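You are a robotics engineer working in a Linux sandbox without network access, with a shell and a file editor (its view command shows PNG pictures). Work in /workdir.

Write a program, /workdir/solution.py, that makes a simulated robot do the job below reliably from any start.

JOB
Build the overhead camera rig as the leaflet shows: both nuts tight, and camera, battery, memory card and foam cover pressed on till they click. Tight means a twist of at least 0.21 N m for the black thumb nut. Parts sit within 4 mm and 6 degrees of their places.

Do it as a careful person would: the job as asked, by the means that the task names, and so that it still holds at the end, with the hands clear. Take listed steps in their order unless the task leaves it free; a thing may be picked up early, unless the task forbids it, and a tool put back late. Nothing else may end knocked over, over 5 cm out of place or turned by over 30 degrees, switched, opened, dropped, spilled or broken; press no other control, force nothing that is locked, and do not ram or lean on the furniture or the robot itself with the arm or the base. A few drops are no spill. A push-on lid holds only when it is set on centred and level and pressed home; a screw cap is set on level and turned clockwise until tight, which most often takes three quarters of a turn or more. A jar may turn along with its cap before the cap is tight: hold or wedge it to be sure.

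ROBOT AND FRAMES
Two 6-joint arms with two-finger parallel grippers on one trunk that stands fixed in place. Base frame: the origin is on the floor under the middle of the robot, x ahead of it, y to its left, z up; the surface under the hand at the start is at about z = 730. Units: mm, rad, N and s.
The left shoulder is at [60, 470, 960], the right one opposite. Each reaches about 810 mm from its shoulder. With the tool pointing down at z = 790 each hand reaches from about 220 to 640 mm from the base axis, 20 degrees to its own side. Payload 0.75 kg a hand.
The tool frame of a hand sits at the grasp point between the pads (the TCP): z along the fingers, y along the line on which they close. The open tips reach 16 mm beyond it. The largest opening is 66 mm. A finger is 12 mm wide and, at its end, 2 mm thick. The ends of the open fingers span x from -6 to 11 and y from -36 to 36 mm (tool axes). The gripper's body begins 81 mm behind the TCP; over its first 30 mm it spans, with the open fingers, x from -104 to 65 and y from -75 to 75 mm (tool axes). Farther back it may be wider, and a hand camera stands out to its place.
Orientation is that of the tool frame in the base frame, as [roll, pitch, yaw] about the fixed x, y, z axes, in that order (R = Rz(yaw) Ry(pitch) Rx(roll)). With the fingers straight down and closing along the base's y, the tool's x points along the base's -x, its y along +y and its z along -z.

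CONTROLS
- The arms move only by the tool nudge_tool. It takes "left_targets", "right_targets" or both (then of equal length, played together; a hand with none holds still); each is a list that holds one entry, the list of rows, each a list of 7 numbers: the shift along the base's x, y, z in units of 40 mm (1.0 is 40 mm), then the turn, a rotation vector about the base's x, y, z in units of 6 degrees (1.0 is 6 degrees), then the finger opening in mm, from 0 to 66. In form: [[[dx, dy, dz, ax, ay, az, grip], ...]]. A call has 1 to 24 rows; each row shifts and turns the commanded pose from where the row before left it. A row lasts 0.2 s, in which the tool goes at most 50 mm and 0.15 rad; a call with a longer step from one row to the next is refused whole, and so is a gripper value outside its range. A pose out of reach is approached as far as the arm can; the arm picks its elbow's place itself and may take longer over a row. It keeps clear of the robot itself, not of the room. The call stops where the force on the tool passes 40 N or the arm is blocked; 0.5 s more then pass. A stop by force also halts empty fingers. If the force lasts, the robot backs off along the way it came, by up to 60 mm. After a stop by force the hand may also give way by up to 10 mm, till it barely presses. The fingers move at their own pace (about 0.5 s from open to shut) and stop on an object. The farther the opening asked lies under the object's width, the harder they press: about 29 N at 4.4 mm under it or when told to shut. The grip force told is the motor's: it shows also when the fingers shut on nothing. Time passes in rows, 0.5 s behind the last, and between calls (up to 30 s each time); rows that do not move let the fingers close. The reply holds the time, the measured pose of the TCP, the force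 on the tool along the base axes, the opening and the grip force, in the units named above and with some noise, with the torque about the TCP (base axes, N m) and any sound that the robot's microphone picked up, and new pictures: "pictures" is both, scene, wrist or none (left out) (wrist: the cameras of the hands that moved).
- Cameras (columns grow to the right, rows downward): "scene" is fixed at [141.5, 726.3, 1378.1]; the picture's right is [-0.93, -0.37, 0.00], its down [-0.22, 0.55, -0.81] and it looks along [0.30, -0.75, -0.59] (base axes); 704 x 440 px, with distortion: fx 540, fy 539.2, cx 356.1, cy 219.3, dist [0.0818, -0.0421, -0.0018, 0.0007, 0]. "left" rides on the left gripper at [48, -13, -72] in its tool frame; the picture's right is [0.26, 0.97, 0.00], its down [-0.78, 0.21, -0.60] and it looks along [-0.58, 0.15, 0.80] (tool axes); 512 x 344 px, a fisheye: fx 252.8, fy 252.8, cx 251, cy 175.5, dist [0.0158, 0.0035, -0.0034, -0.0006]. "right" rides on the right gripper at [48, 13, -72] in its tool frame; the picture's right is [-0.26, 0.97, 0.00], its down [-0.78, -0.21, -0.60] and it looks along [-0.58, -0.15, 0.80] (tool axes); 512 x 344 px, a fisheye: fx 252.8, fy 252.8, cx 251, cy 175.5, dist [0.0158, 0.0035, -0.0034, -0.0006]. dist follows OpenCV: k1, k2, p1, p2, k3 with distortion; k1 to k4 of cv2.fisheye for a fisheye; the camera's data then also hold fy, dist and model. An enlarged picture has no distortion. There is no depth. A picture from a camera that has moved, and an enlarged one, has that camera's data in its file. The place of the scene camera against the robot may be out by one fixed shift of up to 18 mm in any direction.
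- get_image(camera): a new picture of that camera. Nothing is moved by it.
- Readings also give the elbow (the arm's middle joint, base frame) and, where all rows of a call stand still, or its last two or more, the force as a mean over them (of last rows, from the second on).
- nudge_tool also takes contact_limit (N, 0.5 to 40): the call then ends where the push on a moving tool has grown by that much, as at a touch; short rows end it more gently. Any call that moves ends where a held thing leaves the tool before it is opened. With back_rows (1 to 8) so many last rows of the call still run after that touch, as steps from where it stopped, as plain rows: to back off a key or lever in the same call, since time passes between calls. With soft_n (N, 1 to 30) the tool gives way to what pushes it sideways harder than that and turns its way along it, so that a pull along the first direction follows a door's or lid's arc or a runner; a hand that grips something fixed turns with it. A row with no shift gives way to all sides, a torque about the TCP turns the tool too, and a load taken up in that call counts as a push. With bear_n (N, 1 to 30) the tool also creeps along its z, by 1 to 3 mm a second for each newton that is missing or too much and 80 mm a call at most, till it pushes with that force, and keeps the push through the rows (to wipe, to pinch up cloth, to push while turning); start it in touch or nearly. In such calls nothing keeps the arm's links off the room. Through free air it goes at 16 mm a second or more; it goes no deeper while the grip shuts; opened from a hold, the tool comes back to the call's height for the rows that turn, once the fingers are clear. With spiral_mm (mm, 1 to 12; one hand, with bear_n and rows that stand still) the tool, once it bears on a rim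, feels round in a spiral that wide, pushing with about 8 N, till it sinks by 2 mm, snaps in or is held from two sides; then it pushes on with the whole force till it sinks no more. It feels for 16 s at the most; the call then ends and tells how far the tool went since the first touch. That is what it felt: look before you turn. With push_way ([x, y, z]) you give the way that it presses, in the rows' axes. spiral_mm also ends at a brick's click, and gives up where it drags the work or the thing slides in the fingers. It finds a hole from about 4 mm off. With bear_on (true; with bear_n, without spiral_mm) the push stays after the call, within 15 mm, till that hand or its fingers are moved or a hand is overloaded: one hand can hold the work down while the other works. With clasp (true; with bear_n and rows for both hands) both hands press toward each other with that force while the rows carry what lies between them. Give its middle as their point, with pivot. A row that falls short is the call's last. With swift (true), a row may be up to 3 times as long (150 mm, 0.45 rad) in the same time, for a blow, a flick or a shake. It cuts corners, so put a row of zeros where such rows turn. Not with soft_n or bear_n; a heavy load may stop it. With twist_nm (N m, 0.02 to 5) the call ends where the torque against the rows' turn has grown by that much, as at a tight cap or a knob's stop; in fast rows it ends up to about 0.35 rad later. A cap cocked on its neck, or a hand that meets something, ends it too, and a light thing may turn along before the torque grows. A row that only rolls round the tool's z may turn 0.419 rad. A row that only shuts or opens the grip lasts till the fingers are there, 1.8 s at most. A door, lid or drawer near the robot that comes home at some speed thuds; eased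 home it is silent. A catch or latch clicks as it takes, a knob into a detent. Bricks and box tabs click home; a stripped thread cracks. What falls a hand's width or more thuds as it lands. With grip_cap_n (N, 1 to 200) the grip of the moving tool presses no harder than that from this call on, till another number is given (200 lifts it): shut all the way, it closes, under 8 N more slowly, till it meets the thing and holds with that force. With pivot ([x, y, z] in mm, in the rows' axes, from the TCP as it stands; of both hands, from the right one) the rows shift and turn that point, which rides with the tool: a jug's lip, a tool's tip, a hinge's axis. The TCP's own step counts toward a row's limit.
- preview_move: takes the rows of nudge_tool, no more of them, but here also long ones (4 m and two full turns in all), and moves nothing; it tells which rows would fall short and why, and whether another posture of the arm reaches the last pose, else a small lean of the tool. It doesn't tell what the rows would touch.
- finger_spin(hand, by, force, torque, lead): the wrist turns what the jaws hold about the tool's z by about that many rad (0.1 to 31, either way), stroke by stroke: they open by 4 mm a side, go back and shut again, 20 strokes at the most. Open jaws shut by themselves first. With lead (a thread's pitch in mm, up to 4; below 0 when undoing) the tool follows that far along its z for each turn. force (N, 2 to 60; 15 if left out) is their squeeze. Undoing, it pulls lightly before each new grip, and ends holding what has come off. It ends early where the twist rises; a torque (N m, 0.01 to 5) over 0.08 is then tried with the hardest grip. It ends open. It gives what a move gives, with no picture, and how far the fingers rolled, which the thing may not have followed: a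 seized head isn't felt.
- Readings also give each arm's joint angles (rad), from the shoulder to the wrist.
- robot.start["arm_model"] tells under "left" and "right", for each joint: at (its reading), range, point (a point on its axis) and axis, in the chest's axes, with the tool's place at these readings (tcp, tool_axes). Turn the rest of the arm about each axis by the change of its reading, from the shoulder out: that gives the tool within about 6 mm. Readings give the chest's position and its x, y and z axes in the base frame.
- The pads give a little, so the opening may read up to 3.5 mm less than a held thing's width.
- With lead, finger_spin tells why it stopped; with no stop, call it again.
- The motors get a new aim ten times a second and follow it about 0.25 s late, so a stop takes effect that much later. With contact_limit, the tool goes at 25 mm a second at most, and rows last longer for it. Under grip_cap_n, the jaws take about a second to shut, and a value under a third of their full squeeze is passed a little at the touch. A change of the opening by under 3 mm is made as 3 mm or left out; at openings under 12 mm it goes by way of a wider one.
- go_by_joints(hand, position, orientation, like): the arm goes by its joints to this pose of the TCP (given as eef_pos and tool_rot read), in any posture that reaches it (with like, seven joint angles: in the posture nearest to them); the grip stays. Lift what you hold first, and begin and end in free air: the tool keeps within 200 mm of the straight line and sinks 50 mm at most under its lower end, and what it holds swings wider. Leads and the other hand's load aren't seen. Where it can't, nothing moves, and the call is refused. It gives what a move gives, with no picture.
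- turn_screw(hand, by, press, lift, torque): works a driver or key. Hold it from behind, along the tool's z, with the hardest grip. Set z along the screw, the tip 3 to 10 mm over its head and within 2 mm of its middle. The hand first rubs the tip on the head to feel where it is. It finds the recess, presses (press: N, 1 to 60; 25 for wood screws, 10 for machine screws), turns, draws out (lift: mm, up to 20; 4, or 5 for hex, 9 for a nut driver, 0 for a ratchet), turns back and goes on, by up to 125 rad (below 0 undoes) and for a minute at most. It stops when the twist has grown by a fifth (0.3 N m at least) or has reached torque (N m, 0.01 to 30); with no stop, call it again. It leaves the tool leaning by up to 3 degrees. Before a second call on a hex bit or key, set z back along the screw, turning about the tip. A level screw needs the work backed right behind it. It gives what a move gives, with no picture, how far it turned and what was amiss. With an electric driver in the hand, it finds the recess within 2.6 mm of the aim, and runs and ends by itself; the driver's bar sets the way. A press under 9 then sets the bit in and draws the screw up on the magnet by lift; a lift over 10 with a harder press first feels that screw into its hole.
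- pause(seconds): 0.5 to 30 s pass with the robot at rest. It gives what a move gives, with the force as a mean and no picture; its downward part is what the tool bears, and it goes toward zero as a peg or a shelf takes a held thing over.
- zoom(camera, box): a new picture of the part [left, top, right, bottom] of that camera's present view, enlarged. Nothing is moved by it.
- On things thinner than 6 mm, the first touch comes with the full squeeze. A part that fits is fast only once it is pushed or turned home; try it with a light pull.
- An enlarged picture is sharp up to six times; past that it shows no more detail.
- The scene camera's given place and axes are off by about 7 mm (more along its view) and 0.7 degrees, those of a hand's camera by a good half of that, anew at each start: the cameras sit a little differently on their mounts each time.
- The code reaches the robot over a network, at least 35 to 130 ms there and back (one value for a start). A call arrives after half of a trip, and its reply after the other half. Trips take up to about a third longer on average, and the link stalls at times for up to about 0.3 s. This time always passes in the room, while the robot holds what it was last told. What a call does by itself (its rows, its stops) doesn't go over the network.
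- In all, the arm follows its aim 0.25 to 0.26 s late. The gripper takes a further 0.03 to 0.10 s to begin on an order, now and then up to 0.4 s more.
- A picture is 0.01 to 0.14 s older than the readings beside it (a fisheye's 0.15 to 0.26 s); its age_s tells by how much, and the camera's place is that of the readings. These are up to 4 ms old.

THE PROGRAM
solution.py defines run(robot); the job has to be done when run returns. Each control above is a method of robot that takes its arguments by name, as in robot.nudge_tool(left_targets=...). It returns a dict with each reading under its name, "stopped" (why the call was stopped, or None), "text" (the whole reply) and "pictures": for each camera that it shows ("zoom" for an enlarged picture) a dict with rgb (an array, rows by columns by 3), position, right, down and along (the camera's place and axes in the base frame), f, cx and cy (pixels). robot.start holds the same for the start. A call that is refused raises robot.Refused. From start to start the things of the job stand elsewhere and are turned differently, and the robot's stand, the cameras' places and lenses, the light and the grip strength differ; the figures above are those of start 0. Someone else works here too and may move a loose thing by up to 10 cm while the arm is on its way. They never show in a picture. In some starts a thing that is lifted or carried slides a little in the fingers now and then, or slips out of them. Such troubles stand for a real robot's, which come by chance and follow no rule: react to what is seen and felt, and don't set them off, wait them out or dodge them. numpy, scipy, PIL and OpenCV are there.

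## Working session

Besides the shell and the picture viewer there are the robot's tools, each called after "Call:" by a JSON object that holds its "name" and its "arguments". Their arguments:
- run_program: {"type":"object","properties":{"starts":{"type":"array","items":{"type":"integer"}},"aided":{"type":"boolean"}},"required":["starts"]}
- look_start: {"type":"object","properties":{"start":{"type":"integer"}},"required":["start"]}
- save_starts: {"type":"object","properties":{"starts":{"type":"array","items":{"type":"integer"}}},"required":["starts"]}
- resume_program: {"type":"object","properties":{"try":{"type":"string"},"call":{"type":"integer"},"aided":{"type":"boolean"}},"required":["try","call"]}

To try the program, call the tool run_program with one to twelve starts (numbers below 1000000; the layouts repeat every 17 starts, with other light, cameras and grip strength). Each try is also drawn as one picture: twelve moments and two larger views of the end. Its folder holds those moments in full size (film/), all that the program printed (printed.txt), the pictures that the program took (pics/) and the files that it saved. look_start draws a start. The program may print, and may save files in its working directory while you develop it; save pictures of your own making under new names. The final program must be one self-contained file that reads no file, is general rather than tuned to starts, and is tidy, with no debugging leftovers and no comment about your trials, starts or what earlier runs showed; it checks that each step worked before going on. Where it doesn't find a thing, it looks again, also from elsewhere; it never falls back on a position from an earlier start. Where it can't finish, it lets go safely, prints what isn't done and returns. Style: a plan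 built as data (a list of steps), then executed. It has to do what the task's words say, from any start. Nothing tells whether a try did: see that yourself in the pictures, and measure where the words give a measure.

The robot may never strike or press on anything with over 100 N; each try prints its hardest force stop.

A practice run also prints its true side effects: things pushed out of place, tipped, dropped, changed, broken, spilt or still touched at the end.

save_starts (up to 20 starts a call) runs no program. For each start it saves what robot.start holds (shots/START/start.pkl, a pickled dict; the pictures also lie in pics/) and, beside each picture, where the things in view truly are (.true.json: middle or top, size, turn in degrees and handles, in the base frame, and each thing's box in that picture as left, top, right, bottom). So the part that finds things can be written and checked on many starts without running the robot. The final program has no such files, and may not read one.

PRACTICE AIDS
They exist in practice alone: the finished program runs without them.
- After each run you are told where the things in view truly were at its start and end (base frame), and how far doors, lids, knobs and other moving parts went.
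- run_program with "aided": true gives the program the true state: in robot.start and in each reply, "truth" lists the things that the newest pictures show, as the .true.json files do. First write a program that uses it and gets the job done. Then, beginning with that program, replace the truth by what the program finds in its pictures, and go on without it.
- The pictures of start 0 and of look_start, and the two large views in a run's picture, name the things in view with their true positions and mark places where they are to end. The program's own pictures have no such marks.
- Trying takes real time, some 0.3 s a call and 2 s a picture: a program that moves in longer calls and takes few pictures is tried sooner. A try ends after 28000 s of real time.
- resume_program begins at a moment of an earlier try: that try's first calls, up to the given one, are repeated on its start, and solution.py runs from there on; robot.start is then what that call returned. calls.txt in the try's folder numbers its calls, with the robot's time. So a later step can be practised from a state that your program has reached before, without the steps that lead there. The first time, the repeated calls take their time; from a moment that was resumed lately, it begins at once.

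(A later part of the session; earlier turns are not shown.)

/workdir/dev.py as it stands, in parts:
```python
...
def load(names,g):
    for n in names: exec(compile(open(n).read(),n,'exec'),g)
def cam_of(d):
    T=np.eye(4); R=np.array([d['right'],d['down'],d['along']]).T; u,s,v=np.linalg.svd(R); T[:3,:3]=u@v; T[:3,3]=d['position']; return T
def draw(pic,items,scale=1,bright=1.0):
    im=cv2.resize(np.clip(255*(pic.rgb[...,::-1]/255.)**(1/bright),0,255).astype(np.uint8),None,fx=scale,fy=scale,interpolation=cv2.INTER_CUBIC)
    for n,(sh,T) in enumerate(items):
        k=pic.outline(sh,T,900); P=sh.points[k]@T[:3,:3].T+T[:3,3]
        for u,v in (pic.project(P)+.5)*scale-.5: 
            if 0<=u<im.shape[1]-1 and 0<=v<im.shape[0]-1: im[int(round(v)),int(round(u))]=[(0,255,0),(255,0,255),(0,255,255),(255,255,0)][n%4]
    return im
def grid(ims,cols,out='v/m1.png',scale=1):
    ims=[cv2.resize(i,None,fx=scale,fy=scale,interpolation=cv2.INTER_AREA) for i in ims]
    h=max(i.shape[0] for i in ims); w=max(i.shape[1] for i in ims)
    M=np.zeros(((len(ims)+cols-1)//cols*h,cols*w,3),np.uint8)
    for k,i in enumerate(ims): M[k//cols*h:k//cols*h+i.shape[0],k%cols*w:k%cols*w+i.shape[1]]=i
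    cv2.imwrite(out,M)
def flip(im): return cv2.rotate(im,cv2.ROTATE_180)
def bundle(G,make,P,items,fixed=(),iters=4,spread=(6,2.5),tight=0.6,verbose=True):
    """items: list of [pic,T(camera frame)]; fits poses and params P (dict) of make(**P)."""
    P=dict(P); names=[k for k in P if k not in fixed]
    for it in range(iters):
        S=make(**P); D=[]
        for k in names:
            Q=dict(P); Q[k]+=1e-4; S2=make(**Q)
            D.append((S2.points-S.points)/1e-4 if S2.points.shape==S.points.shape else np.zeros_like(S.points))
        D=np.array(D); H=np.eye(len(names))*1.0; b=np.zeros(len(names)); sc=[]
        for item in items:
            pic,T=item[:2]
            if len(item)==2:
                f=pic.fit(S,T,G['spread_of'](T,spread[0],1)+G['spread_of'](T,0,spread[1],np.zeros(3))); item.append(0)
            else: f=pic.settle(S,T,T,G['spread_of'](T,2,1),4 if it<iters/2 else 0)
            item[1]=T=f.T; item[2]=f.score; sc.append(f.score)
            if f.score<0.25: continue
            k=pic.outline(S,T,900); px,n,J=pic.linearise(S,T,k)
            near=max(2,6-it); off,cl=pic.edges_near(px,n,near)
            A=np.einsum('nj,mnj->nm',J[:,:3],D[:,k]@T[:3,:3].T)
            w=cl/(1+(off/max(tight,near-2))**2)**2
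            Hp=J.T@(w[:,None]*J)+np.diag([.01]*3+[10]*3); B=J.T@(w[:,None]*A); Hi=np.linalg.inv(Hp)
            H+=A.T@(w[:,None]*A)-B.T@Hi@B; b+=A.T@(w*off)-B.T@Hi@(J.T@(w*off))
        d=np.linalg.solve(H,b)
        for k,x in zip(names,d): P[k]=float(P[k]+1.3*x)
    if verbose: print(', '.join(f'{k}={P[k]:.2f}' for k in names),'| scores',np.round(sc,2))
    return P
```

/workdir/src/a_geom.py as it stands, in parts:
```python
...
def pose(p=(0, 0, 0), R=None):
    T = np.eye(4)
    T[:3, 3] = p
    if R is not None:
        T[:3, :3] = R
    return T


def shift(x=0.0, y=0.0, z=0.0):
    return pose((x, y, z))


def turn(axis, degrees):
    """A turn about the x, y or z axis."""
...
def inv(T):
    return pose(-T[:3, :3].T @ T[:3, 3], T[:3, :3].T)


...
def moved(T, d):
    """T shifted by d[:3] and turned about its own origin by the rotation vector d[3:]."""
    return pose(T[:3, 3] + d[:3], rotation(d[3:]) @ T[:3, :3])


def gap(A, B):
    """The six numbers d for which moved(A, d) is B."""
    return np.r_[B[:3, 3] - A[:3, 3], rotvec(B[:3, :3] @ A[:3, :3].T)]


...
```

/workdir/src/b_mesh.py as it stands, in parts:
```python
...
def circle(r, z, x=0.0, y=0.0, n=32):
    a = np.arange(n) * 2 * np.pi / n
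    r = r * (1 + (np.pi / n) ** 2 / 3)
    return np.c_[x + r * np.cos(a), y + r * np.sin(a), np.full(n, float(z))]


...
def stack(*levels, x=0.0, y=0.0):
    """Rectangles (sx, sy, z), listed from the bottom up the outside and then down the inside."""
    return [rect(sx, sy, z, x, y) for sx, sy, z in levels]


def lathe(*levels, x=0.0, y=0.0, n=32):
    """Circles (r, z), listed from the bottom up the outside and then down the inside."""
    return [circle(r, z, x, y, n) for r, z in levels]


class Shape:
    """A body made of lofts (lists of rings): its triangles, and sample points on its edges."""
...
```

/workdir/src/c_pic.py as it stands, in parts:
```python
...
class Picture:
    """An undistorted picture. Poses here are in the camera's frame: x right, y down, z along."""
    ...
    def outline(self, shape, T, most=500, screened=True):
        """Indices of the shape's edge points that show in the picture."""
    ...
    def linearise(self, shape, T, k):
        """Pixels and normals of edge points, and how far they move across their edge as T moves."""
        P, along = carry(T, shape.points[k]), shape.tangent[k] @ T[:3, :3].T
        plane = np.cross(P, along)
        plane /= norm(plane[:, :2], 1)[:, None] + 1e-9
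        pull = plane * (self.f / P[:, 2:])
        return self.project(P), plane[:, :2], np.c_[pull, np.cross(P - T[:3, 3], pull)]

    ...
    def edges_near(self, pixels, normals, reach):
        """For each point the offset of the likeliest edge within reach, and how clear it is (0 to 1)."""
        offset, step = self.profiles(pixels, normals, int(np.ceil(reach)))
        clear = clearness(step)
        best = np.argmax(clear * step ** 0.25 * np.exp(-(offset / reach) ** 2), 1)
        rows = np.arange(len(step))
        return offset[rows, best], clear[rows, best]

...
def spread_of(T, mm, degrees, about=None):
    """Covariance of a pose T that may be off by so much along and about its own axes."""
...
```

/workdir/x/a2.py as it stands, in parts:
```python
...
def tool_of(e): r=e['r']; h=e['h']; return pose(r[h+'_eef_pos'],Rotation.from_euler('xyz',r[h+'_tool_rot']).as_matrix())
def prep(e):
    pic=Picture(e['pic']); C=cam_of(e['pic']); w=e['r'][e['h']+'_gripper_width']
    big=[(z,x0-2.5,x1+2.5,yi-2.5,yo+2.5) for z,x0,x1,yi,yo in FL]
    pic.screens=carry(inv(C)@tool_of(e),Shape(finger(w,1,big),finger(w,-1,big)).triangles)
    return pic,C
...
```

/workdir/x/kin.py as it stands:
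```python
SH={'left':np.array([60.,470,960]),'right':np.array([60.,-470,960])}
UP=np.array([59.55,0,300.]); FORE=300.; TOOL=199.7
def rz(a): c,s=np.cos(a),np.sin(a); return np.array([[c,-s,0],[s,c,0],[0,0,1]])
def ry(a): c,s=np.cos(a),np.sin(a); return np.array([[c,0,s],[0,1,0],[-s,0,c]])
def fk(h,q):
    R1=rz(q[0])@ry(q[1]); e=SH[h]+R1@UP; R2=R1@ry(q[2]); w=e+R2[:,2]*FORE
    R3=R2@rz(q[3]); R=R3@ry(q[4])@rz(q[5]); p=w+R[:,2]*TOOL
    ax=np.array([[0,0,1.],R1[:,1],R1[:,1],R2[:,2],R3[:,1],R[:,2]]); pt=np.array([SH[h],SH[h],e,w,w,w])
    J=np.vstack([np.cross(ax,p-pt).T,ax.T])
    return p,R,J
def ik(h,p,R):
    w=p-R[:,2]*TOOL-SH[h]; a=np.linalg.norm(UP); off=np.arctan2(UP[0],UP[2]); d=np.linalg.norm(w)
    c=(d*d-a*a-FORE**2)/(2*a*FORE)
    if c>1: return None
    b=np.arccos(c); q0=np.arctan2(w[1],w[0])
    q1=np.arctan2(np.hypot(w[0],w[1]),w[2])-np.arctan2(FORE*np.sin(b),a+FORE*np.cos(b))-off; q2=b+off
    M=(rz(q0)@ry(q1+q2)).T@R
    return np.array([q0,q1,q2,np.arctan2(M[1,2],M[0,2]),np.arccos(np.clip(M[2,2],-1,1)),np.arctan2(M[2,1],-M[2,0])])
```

```bash
cd /workdir; cat > x/a5.py <<'E'
import x.a2 as A
from x.a2 import *
def foot(t=10,s=36,h=21,d=150,r=44.25,c=15,w=3,H=55,X=124,Y=344,b=1.5,e=0.):
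    return Shape(stack((0,0,0),(X-2*b,Y-2*b,e),(X,Y,b+e),(X,Y,t-b),(X-2*b,Y-2*b,t),(0,0,t)),*[stack((s,s,t),(s,s,H),(h,h,H),(h,h,t),y=y) for y in(-d,d)],lathe((r+w/2,t+.01),(r-w/2,t+.01),n=48),box(2*c,w,t,t+.01),box(w,2*c,t,t+.01),spacing=2)
def foot(t=10,s=36,h=21,d=150,r=44.25,c=15,w=3,H=55,X=122.5,Y=343,e=0.):
    return Shape(box(X,Y,e,t),*[stack((s,s,t),(s,s,H),(h,h,H),(h,h,t),y=y) for y in(-d,d)],lathe((r+w/2,t+.01),(r-w/2,t+.01),n=48),box(2*c,w,t,t+.01),box(w,2*c,t,t+.01),spacing=2)
out={}
for s in (3,4,6,9):
    L=[e for e in pickle.load(open(f'runs/009_start{s}/log.pkl','rb')) if 'pic' in e]
    items=[]; W=shift(*{3:(518,-70),6:(518,-20)}.get(s,(568,-20)),742)
    for e in L:
        pic,C=prep(e); items.append([pic,inv(C)@W])
    P=bundle(A.G,foot,dict(t=10,s=36,h=21,d=150,r=44.25,c=15,w=3,H=55,X=122.5,Y=343,e=0),items,fixed=('d','t'),iters=6,verbose=False)
    print(s,' '.join(f'{k}={v:.2f}' for k,v in P.items()),np.mean([i[2] for i in items]).round(3))
    out[s]=[(e['h'],tool_of(e),cam_of(e['pic']),W@inv(i[1]),i[2]) for e,i in zip(L,items)]
pickle.dump(out,open('x/calib.pkl','wb'))
E
./py x/a5.py; cat > x/a6.py <<'E'
from dev import *
G=globals(); load(['src/a_geom.py','x/kin.py'],G)
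from scipy.optimize import least_squares
D=pickle.load(open('x/calib.pkl','rb'))
def torque(h,q):
    R1=rz(q[0])@ry(q[1]); e=SH[h]+R1@UP; p,R,J=fk(h,q); w=p-R[:,2]*TOOL
    t=np.zeros(6)
    for m,c,upto in ((.8,SH[h]+R1@UP*.7,2),(.7,(e+w)/2,4),(.85,p-R[:,2]*115-R[:,0]*10,6)):
        Jv=J[:3]+np.cross(J[3:].T,c-p).T; t[:upto]-=m*9.81e-3*Jv[2,:upto]
    return t
for s,L in D.items():
  for h in ('right','left'):
    E=[l for l in L if l[0]==h and l[4]>.6]
    q=[ik(h,l[1][:3,3],l[1][:3,:3]) for l in E]; tq=np.array([torque(h,a) for a in q])
    raw=np.array([gap(l[2],l[3]) for l in E]); 
    M=np.mean([inv(l[1])@l[2] for l in E],0)
    def res(x):
        r=[]
        for l,a,t in zip(E,q,tq):
            dq=(x[:6]+x[6:12]*t+x[12:18]*np.tanh(t/.05))/1e3
            p,R,_=fk(h,a+dq); C=moved(pose(p,R)@M@moved(np.eye(4),np.r_[x[18:21],x[21:24]/1e3]),np.r_[x[24:27],0,0,0])
            r.append(gap(C,l[3])*[1,1,1,300,300,300])
        return np.array(r)
    sig=np.r_[[20]*6,[10]*6,[10]*6,[3]*3,[6]*3,[3]*3]
    f=least_squares(lambda x:np.r_[res(x).ravel(),x/sig*.7],np.zeros(27),loss='soft_l1'); x=f.x
    np.set_printoptions(precision=1)
    print(s,h,'raw',(raw*[1,1,1,57.3,57.3,57.3]).mean(0),(raw*[1,1,1,57.3,57.3,57.3]).std(0),'res',res(x).std(0))
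    print('    off',x[:6],'compl',x[6:12],'lash',x[12:18],'mount',x[18:24],'base',x[24:])
print(tq.mean(0),tq.std(0))
E
./py x/a6.py
```

```text
3 t=10.00 s=35.80 h=20.88 d=150.00 r=44.24 c=15.09 w=2.80 H=54.80 X=122.79 Y=343.19 e=0.21 0.885
4 t=10.00 s=35.81 h=20.82 d=150.00 r=44.27 c=14.99 w=3.19 H=54.91 X=122.78 Y=343.18 e=0.44 0.89
6 t=10.00 s=35.78 h=20.87 d=150.00 r=44.31 c=15.04 w=2.75 H=54.95 X=122.62 Y=342.88 e=-0.08 0.868
9 t=10.00 s=35.84 h=20.83 d=150.00 r=44.26 c=15.06 w=3.24 H=54.93 X=122.63 Y=343.27 e=0.12 0.888
3 right raw [ 4.6  1.   1.7 -2.5  0.5  1.5] [1.2 1.2 0.6 0.2 0.3 0.3] res [0.8 0.8 0.3 0.8 0.8 0.5]
    off [  7.7  -1.    0.4 -26.1  33.7 -12.6] compl [ 0.   0.2 -0.4  2.  -2.9 -0.2] lash [-0.  -0.2  0.1 -0.3  0.9 -4.9] mount [ 3.7  2.5  1.1  0.6 -0.9 -2.8] base [5.3 1.2 0.3]
3 left raw [-6.6 -0.7 -0.2 -0.8 -2.  -2.4] [1.7 1.1 0.8 0.2 0.3 0.4] res [0.6 0.8 0.5 0.6 0.6 0.7]
    off [-13.6 -11.4   7.8  20.1 -29.   21.3] compl [-0.  -0.2  0.6  2.8 -6.5 -0.2] lash [-0.  -2.7  1.9  0.4  0.4 -3.9] mount [ 1.7 -2.6 -1.1  0.3 -3.2 -0.7] base [-1.4  0.4 -2.9]
4 right raw [-1.3 -1.1  5.1  3.6  1.9 -3.6] [1.5 1.  1.8 0.4 0.3 0.4] res [0.8 1.3 0.6 1.4 0.8 0.9]
    off [-14.9  -8.9   1.1  70.4 -11.1  31.2] compl [ 0.   0.1  0.8 -1.2 -7.   0.1] lash [-0.  -2.2  0.3 -0.7  1.7  2.7] mount [-0.2  0.3 -2.2 -2.  -2.2  0.8] base [-0.3 -4.4 -2.7]
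4 left raw [-4.7  0.9 -3.1 -2.5  0.1 -0.9] [1.3 1.2 1.4 0.3 0.4 0.3] res [0.6 1.2 0.7 0.8 0.7 1.1]
    off [  6.3 -10.6  -6.7 -38.3 -19.7  26.3] compl [ 0.  -0.1  3.   1.9 -2.7  0.2] lash [ 0.  -2.5 -1.6 -0.4 -0.7  5. ] mount [-3.5 -4.2  2.  -1.2  0.4  3.4] base [-3.1  5.7 -5.8]
6 right raw [ 3.9  6.1 -5.1  1.7 -0.2 -5.2] [2.2 2.  0.9 0.6 0.2 0.2] res [0.6 0.7 0.4 0.7 0.7 0.5]
    off [-8.3  3.1 -3.1 19.4 -8.9 78.6] compl [-0.   0.  -2.1 -3.4 -5.1 -0.2] lash [-0.   0.8 -0.8 -0.5  0.7 -4.7] mount [ 2.6 -0.3  6.6 -6.1 -0.9  1.8] base [-4.6 -0.9 -1.6]
6 left raw [-2.3 -4.  -5.2 -1.4 -1.4  1.4] [0.9 0.8 1.2 0.4 0.3 0.4] res [0.6 0.7 0.4 0.5 0.6 0.4]
    off [ -1.3 -13.1   5.9   1.  -32.3 -27.5] compl [ 0.   1.   0.7 -1.2  0.9 -0.2] lash [-0.  -3.   1.5 -0.2 -0.3 -4.6] mount [-0.4 -2.7  4.6 -7.3  2.5 -0.3] base [-4.6 -0.  -1.2]
9 right raw [-2.2  2.9 10.2  0.4  1.7 -3.1] [2.3 2.5 2.5 0.5 0.2 0.3] res [0.8 1.4 0.8 1.3 0.6 1.2]
    off [ 0.6 -6.9  1.  20.1 28.7 47.9] compl [-0.  -0.5  1.6  4.2 -3.5  0.1] lash [-0.  -1.7  0.2 -1.1 -0.7  2.7] mount [ 1.7 -1.3 -9.9  0.8  0.9  3.2] base [ 9.3 -0.8 -1.6]
9 left raw [ 0.1  3.1  0.3  3.5 -1.  -5.2] [0.8 1.4 1.2 0.7 0.5 0.6] res [0.6 1.2 0.7 0.8 0.7 1.1]
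    off [-18.2   1.3 -10.3  44.8  28.1  64.1] compl [ 0.  -1.   4.8  4.6 -4.8  0.2] lash [-0.   0.3 -2.5 -1.  -0.   5. ] mount [-4.5 -1.1 -0.9 -0.6  2.9  7.7] base [ 7.4  2.6 -1.2]
[ 0.   8.3  3.6 -0.1  0.1  0. ] [0.  0.5 0.2 0.1 0.1 0. ]
```

```bash
cd /workdir
cat > x/a7.py <<'E'
import x.a2 as A
from x.a2 import *
def fshape(w,a0=-5.5,a1=5.5,t=1.8,x0=-22,x1=17,yi=5,yo=23,yi1=5,yo1=23,z=16,e=0):
    r=[np.array([(x1,w/2+yo1,-32),(x0,w/2+yo,-32),(x0,w/2+yi,-32),(x1,w/2+yi1,-32)]),np.array([(a1,w/2+t+e,z),(a0,w/2+t+e,z),(a0,w/2+e,z),(a1,w/2+e,z)])]
    r=r+[np.tile(r[-1].mean(0),(4,1))]
    S=Shape(r,[(q*[1,-1,1])[::-1] for q in r]); k=S.points[:,2]>-25
    for n in('points','tangent','sides','sharp'): setattr(S,n,getattr(S,n)[k])
    return S
groups=[]
L=[e for e in pickle.load(open('runs/010_start0/log.pkl','rb')) if e['tag']=='finger']
for h in('left','right'): groups.append([e for e in L if e['h']==h and e['r'][h+'_gripper_width']>10])
for s in (3,4,6,9):
    L=[e for e in pickle.load(open(f'runs/009_start{s}/log.pkl','rb')) if 'pic' in e]
    for h in('left','right'): groups.append([e for e in L if e['h']==h][1:12:5])
P=dict(a0=-5.5,a1=5.5,t=1.8,x0=-22,x1=17,yi=5,yo=23,yi1=5,yo1=23,e=0)
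Gs=[]
for g in groups:
    T0=inv(cam_of(g[0]['pic']))@tool_of(g[0]); ps=[(Picture(e['pic']),e['r'][e['h']+'_gripper_width']) for e in g]
    f=ps[0][0].fit(fshape(ps[0][1],**P),T0,spread_of(T0,3,.4)); Gs.append([T0,f.T,ps])
names=list(P); m=len(names); W=np.diag([1/2.5**2]*3+[1/.005**2]*3)*3
for it in range(14):
    H=np.eye(m+6*len(Gs))*1e-1; b=np.zeros(len(H)); sc=[]
    for gi,(T0,T,ps) in enumerate(Gs):
        ix=np.r_[np.arange(m),m+6*gi+np.arange(6)]; H[np.ix_(ix[m:],ix[m:])]+=W; b[ix[m:]]-=W@gap(T0,T)
        for pic,w in ps:
            S=fshape(w,**P); D=[]
            for k in names: Q=dict(P); Q[k]+=1e-5; D.append((fshape(w,**Q).points-S.points)/1e-5)
            D=np.array(D); k=pic.outline(S,T,900); px,n,J=pic.linearise(S,T,k); near=max(2,10-it); off,cl=pic.edges_near(px,n,near)
            B=np.c_[np.einsum('nj,mnj->nm',J[:,:3],D[:,k]@T[:3,:3].T),J]; ww=cl/(1+(off/max(.6,near/2-.5))**2)**2
            H[np.ix_(ix,ix)]+=B.T@(ww[:,None]*B); b[ix]+=B.T@(ww*off); sc.append((cl*np.exp(-.5*(off/.9)**2)).mean())
    d=np.linalg.solve(H,b)
    for k,x in zip(names,d): P[k]+=x
    for gi,g in enumerate(Gs): g[1]=moved(g[1],d[m+6*gi:m+6*gi+6])
print(' '.join(f'{k}={v:.2f}' for k,v in P.items()),np.round(sc,2))
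for T0,T,ps in Gs: print(gap(np.eye(4),inv(T0)@T)*[1,1,1,57.3,57.3,57.3])
print(Gs[0][0],Gs[1][0])
grid([draw(p,[(fshape(w,**P),g[1])],1,1.8)[120:380] for g in (Gs[0],Gs[1],Gs[4]) for p,w in g[2][:3]],3)
E
./py x/a7.py
```

```text
a0=-1.34 a1=8.69 t=1.73 x0=-18.40 x1=17.57 yi=4.50 yo=23.00 yi1=5.33 yo1=24.30 e=-0.11 [0.89 0.81 0.88 0.81 0.79 0.86 0.83 0.87 0.93 0.86 0.89 0.92 0.84 0.84 0.8  0.81 0.8  0.88 0.88 0.88 0.86 0.87 0.9  0.89 0.78 0.86 0.82 0.81 0.79 0.84]
[ 4.68  2.15 -2.3   0.04 -0.06  0.09]
[-3.54  1.74  2.57  0.2   0.13  0.03]
[-2.77 -1.03  0.75 -0.28 -0.07  0.21]
[ 4.12 -2.72  0.72 -0.01 -0.21  0.3 ]
[-1.84  2.77 -3.64  0.14  0.1  -0.53]
[-0.71 -0.    2.23 -0.03 -0.13 -0.08]
[ 1.7  -0.78 -4.15  0.03  0.02  0.02]
[ 5.03 -0.55 -6.67  0.03  0.21  0.2 ]
[-1.58  3.29  1.45  0.27  0.03 -0.17]
[-5.08 -4.05  7.22  0.11 -0.03  0.02]
[[ 0.26  0.97 -0.   -0.17]
 [-0.78  0.2  -0.6  -2.75]
 [-0.58  0.15  0.8  88.11]
 [ 0.    0.    0.    1.  ]] [[-0.26  0.97 -0.    0.33]
 [-0.78 -0.21 -0.6  -2.9 ]
 [-0.58 -0.15  0.8  87.04]
 [ 0.    0.    0.    1.  ]]
```

View /workdir/v/m1.png

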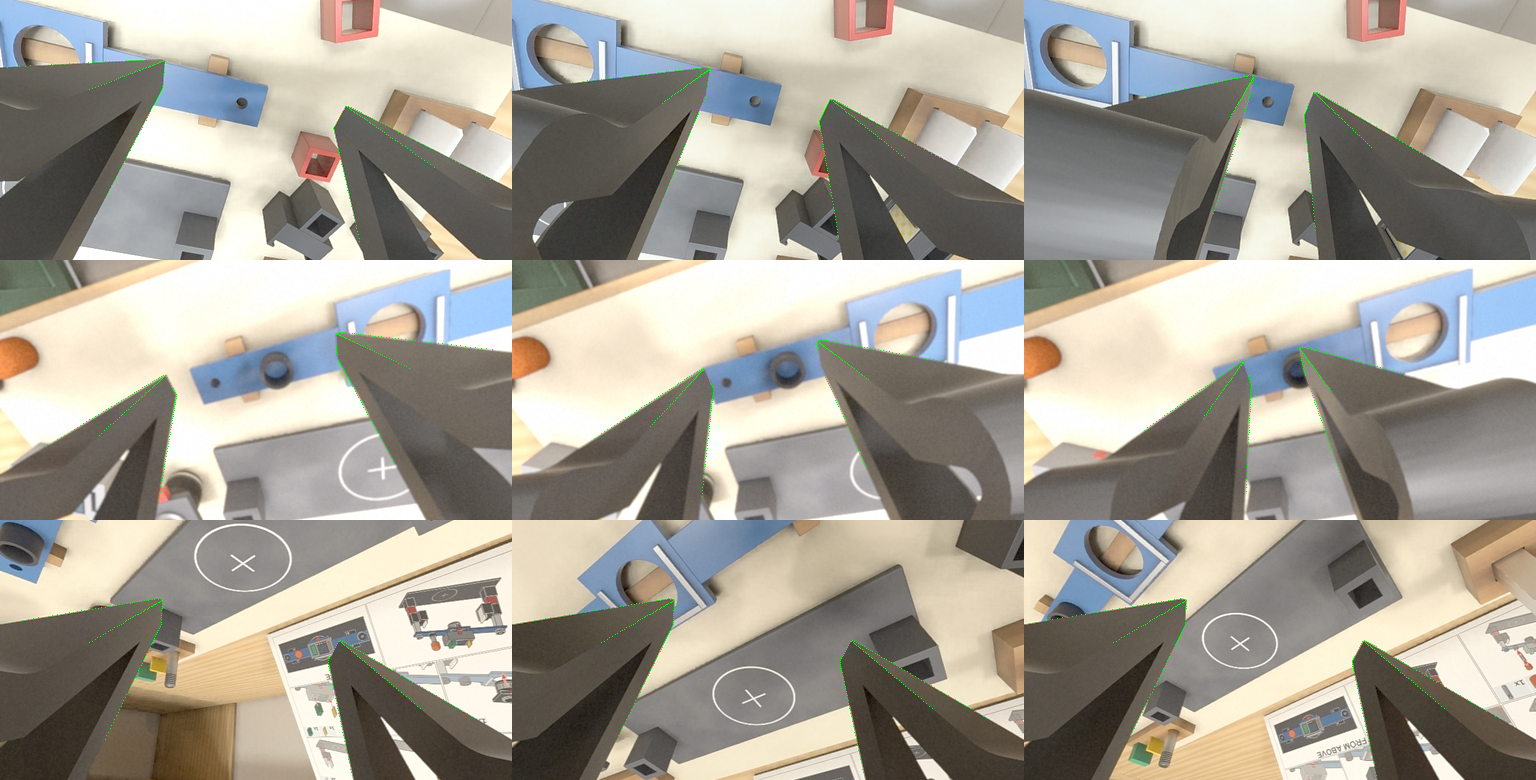

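```bash
cd /workdir
cat > x/true3.py <<'E'
import x.a2 as A
from x.a2 import *
load(['x/kin.py'],globals())
from scipy.optimize import least_squares
CAL={}
def truecam(h,tool,x,M):
    p,R,_=fk(h,ik(h,tool[:3,3],tool[:3,:3])+x[:6]/1e3); return moved(pose(p,R)@M@moved(np.eye(4),np.r_[x[6:9],x[9:12]/1e3]),np.r_[x[12:15],0,0,0])
for h in('left','right'):
    E=[l for l in pickle.load(open('x/calib.pkl','rb'))[3] if l[0]==h]; M=inv(E[0][1])@E[0][2]
    f=least_squares(lambda x:np.r_[np.ravel([gap(truecam(h,l[1],x,M),l[3])*[1,1,1,300,300,300] for l in E]),x/np.r_[[30]*6,[4]*3,[6]*3,[3]*3]],np.zeros(15)); CAL[h]=(f.x,M)
L=pickle.load(open('runs/010_start3/log.pkl','rb'))
def items(tags,W):
    out=[]
    for e in L:
        if e['tag'] in tags:
            pic,_=prep(e); out.append([pic,inv(truecam(e['h'],tool_of(e),*CAL[e['h']]))@W])
    return out
def flat(loft): return [loft[0],loft[0]+[0,0,.01]] 
def plate(sx,sy,z,r,x=0,y=0):
    c=circle(1,0); s=np.maximum(np.abs(c[:,0])/(sx/2),np.abs(c[:,1])/(sy/2)); return c/s[:,None]+[x,y,z]
E
cat > x/a8.py <<'E'
from x.true3 import *
def bridge(X=36,Y=336,t=10,S=72,t2=10,R=22.5,ra=29,rw=5,rh=5,rx0=-28,rx1=34,rb=29,my=-97,mo=14,mi=10,mh=26,hy=150,hr=5,b=0):
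    a=np.arange(32)*2*np.pi/32
    return Shape([plate(S,S,b,0),plate(S,S,t2,0),circle(R,t2),circle(R,b),plate(S,S,b,0)],*[box(X,Y/2-S/2,0,t,y=s*(Y+S)/4) for s in(1,-1)],
      *[box(rx1-rx0,rw,t2,t2+rh,x=(rx0+rx1)/2,y=s*(ra+rw/2)) for s in(1,-1)],box(rx1-rb,2*ra,t2,t2+rh,x=(rx1+rb)/2),
      lathe((mo,t),(mo,mh),(mi,mh),(mi,t),y=my),*[lathe((hr,t+.02),(hr-.01,t+.02),y=s*hy,n=16) for s in(1,-1)])
def lens(S=56,z0=44,z1=56,R=21,r0=19,r1=16,top=62,tw=20,tl=12,tz0=46,tz1=56,g=13):
    return Shape(box(S,S,z0,z1),lathe((0,0),(R,0),(R,z0)),lathe((r0,z1),(r0,z1+2),(r1,top),(g,top),(0,top)),box(tl,tw,tz0,tz1,x=-S/2-tl/2))
def camera(X=56,Y=96,H=42,cy=34,cx=0,cw=5,cl=31,by=-28,bx=0,bw=19,bl=37,sy=5,sx=0,sw=40,sl=44,d=20):
    return Shape(box(X,Y,0,H),*[stack((l,w,H+.02),(l-.02,w-.02,H+.02),x=x,y=y) for l,w,x,y in((cl,cw,cx,cy),(bl,bw,bx,by),(sl,sw,sx,sy))])
def panel(s=30,h=21,x0=15,x1=37,x2=46,W=58,H=50,g=49,gx=42,lip=42,Ht=50):
    return Shape(stack((s,s,0),(s,s,Ht),(h,h,Ht),(h,h,0),(s,s,0)),box(x1-x0,W,0,H,x=(x0+x1)/2),*[box(x2-x1,(W-g)/2,0,H,x=(x1+x2)/2,y=k*(W+g)/4) for k in(1,-1)],*[box(x2-gx,(g-lip)/2,0,H,x=(gx+x2)/2,y=k*(lip+g)/4) for k in(1,-1)])
def tray(X=44,Y=140,H=20,y=0,mr=9,mt=80,mc=3,mq=6,cw=4,cl=30,ct=44,bw=18,bl=36,bt=50,my=50,by=-50):
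    return Shape(box(X,Y,0,H,y=y),lathe((mr,H),(mr,mt-mc),(mq,mt),(0,mt),y=my),box(cl,cw,H,ct),box(bl,bw,H,bt,y=by))
def diff(X=76,Y=80,H=18,w=48,t=4,top=68,c=4,d=25,ct=2):
    return Shape(box(X,Y,0,H),*[stack((w,t,H),(w,t,top-c),(w-2*c,ct,top),(0,0,top),y=k*d) for k in(1,-1)])
def posts(X=50,Y=130,H=30,s=20,sh=190,c=3,cs=15,r=4,z1=209,top=219,rt=1.3):
    return Shape(box(X,Y,0,H),*[stack((s,s,H),(s,s,sh-c),(cs,cs,sh),(0,0,sh),y=k*40) for k in(1,-1)],*[lathe((r,sh),(r,z1),(rt,top),(0,top),y=k*40,n=16) for k in(1,-1)])
import inspect
def defaults(f): return {k:v.default for k,v in inspect.signature(f).parameters.items()}
jobs={'bridge':(bridge,['bridge'],shift(368,-70,756),('Y','S')),'lens':(lens,['lens'],shift(488,-305,742),('S','top')),'camera':(camera,['camera'],shift(480,-451,742)@turn('z',111+90),('Y','d')),
 'panel':(panel,['panel'],shift(482,164,742)@turn('z',142)@shift(-16,0,0),('W','x0')),'tray':(tray,['tray'],shift(588,-360,742),('my',)),'diff':(diff,['diff'],shift(363,256,742),('d',)),'posts':(posts,['postfoot','post'],shift(588,220,742),('s',))}
if __name__=='__main__':
    ims=[]
    for n in sys.argv[1:]:
        f,tags,W,fx=jobs[n]; I=items(tags,W)
        print(n,end=' '); P=bundle(A.G,f,defaults(f),I,fixed=fx,iters=10,spread=(2,.5)); S=f(**P)
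        I0=items(tags,W); print('   moved',np.median([gap(np.eye(4),inv(a[1])@b[1]) for a,b in zip(I0,I)],0)*[1,1,1,57.3,57.3,57.3])
        ims+=[flip(draw(i[0],[(S,i[1])],1,1.5)) for i in (I[::4] if n=='bridge' else I[1:])[:3]]
    grid(ims,3)
E
./py x/a8.py lens camera panel
```

```text
lens z0=44.58, z1=55.71, R=21.04, r0=18.24, r1=15.80, tw=18.90, tl=12.09, tz0=46.36, tz1=55.84, g=13.00 | scores [0.51 0.5  0.53 0.55 0.51 0.55]
   moved [ 0.36  0.69 -2.42  0.09  0.09 -0.1 ]
camera X=55.56, H=42.28, cy=33.56, cx=-0.05, cw=5.43, cl=31.96, by=-28.29, bx=0.24, bw=19.77, bl=37.85, sy=4.80, sx=-0.01, sw=40.29, sl=44.40 | scores [0.76 0.68 0.76 0.69 0.72 0.62]
   moved [ 0.64 -0.01 -0.47  0.07 -0.21  0.33]
panel s=29.99, h=21.35, x1=37.85, x2=46.61, H=50.07, g=50.48, gx=42.68, lip=42.50, Ht=50.02 | scores [0.7  0.75 0.57]
   moved [-1.72 -0.43 -1.   -0.04  0.12  0.41]
```

View /workdir/v/m1.png

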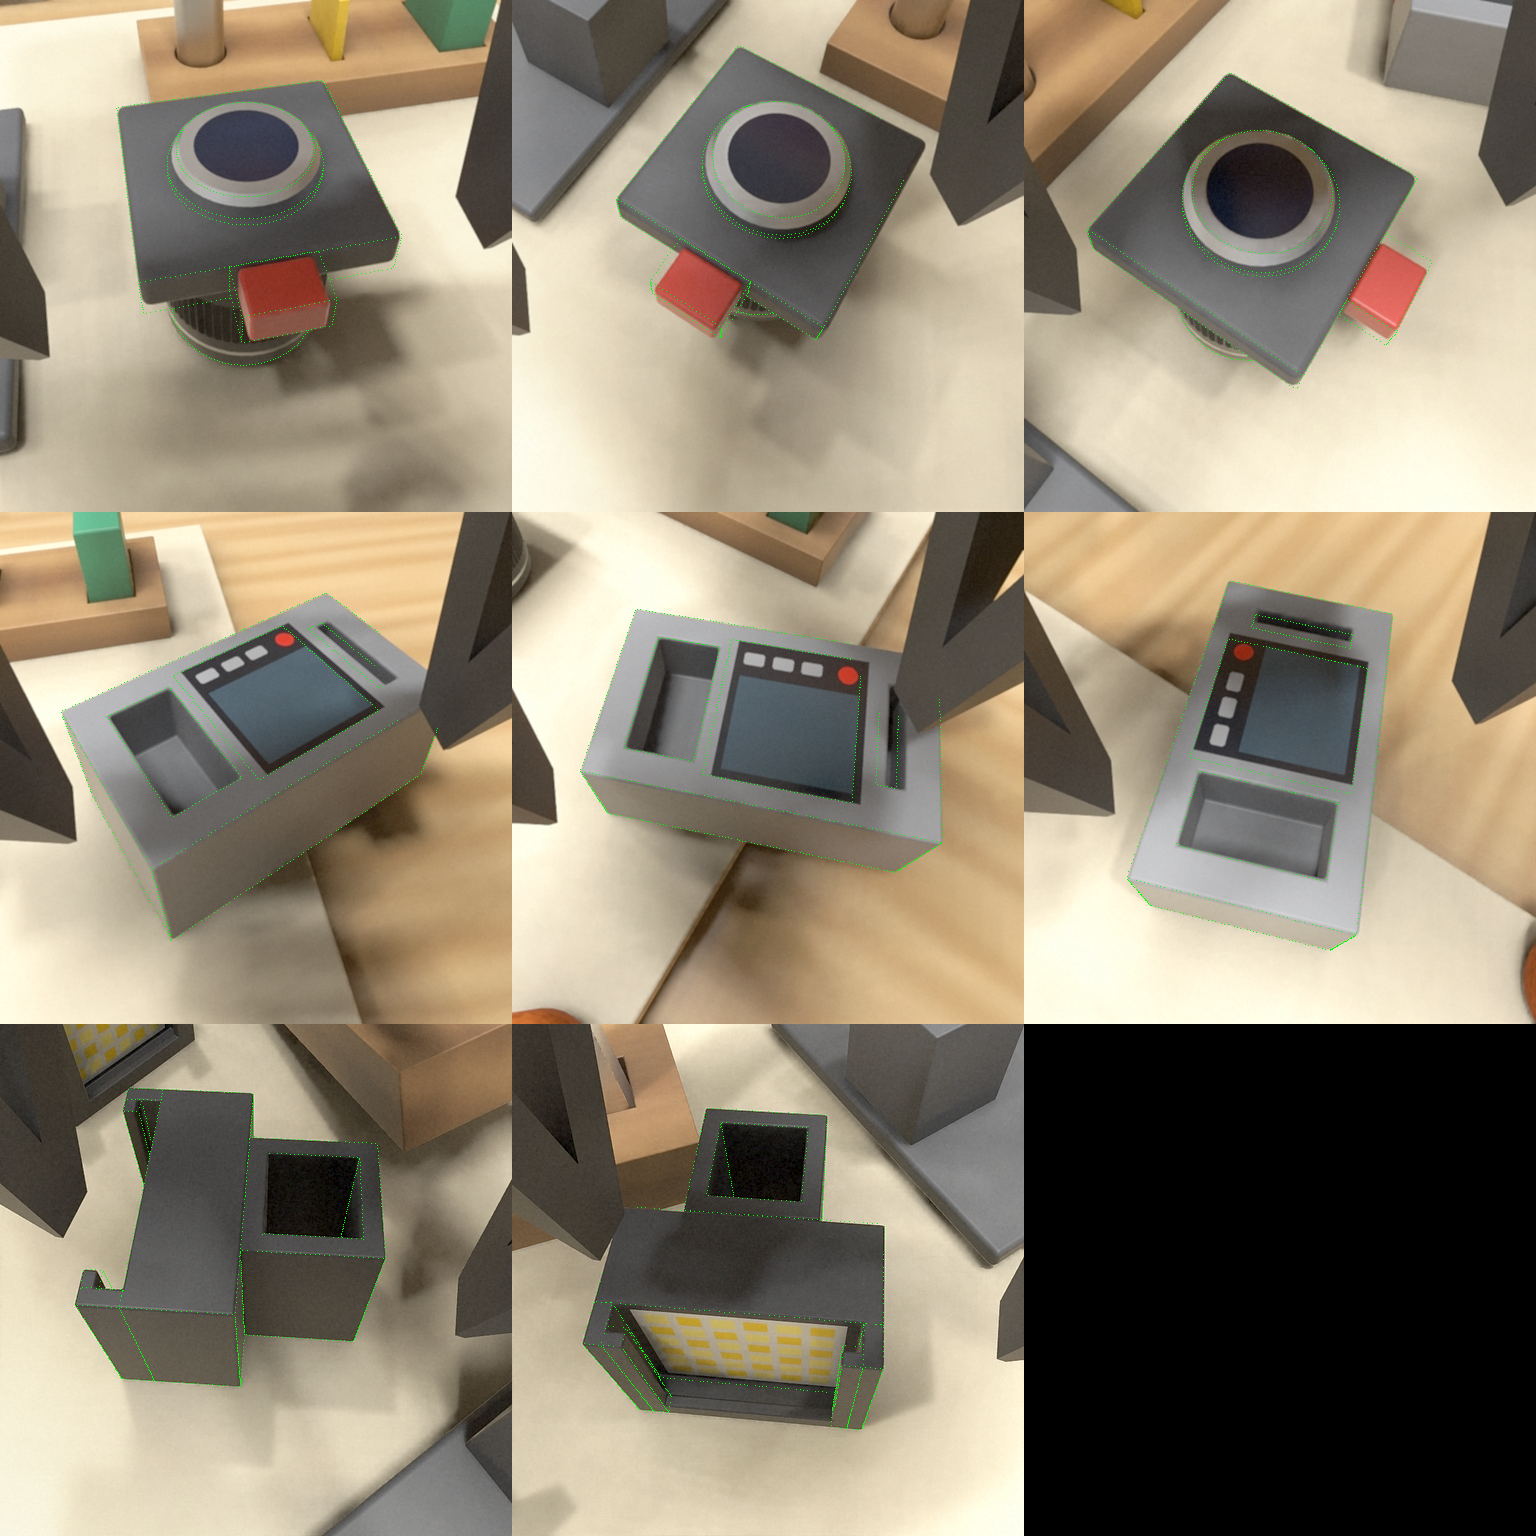

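```bash
cd /workdir && ls -la && ls src x runs
```

```text
total 64
drwxr-xr-x  9 agent agent 4096 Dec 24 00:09 .
drwxr-xr-x 22 root  root  4096 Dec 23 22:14 ..
-rw-r--r--  1 agent agent 2842 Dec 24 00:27 dev.py
-rw-r--r--  1 agent agent  689 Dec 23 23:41 montage.py
drwxr-xr-x  2 agent agent 4096 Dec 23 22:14 pics
-rwxr-xr-x  1 agent agent   98 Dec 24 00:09 py
drwxr-xr-x 17 agent agent 4096 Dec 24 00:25 runs
drwxr-xr-x 19 agent agent 4096 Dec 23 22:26 shots
-rw-r--r--  1 agent agent 4735 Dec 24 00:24 solution.py
drwxr-xr-x  2 agent agent 4096 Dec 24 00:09 src
drwxr-xr-x  3 agent agent 4096 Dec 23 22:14 start0
drwxr-xr-x  2 agent agent 4096 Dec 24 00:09 v
drwxr-xr-x  2 agent agent 4096 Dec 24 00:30 x
-rw-r--r--  1 agent agent  749 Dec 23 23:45 zm.py
runs:
002_start1
003_start0
004_start0
005_start0
006_start0
007_start0
008_start3
008_start5
009_start3
009_start4
009_start6
009_start9
010_start0
010_start3
011_start8

src:
a_geom.py
b_mesh.py
c_pic.py

x:
a1.py
a2.py
a3.py
a4.py
a5.py
a6.py
a7.py
a8.py
calib.pkl
e1.py
e_parts.py
kin.py
lib0.py
true3.py
```

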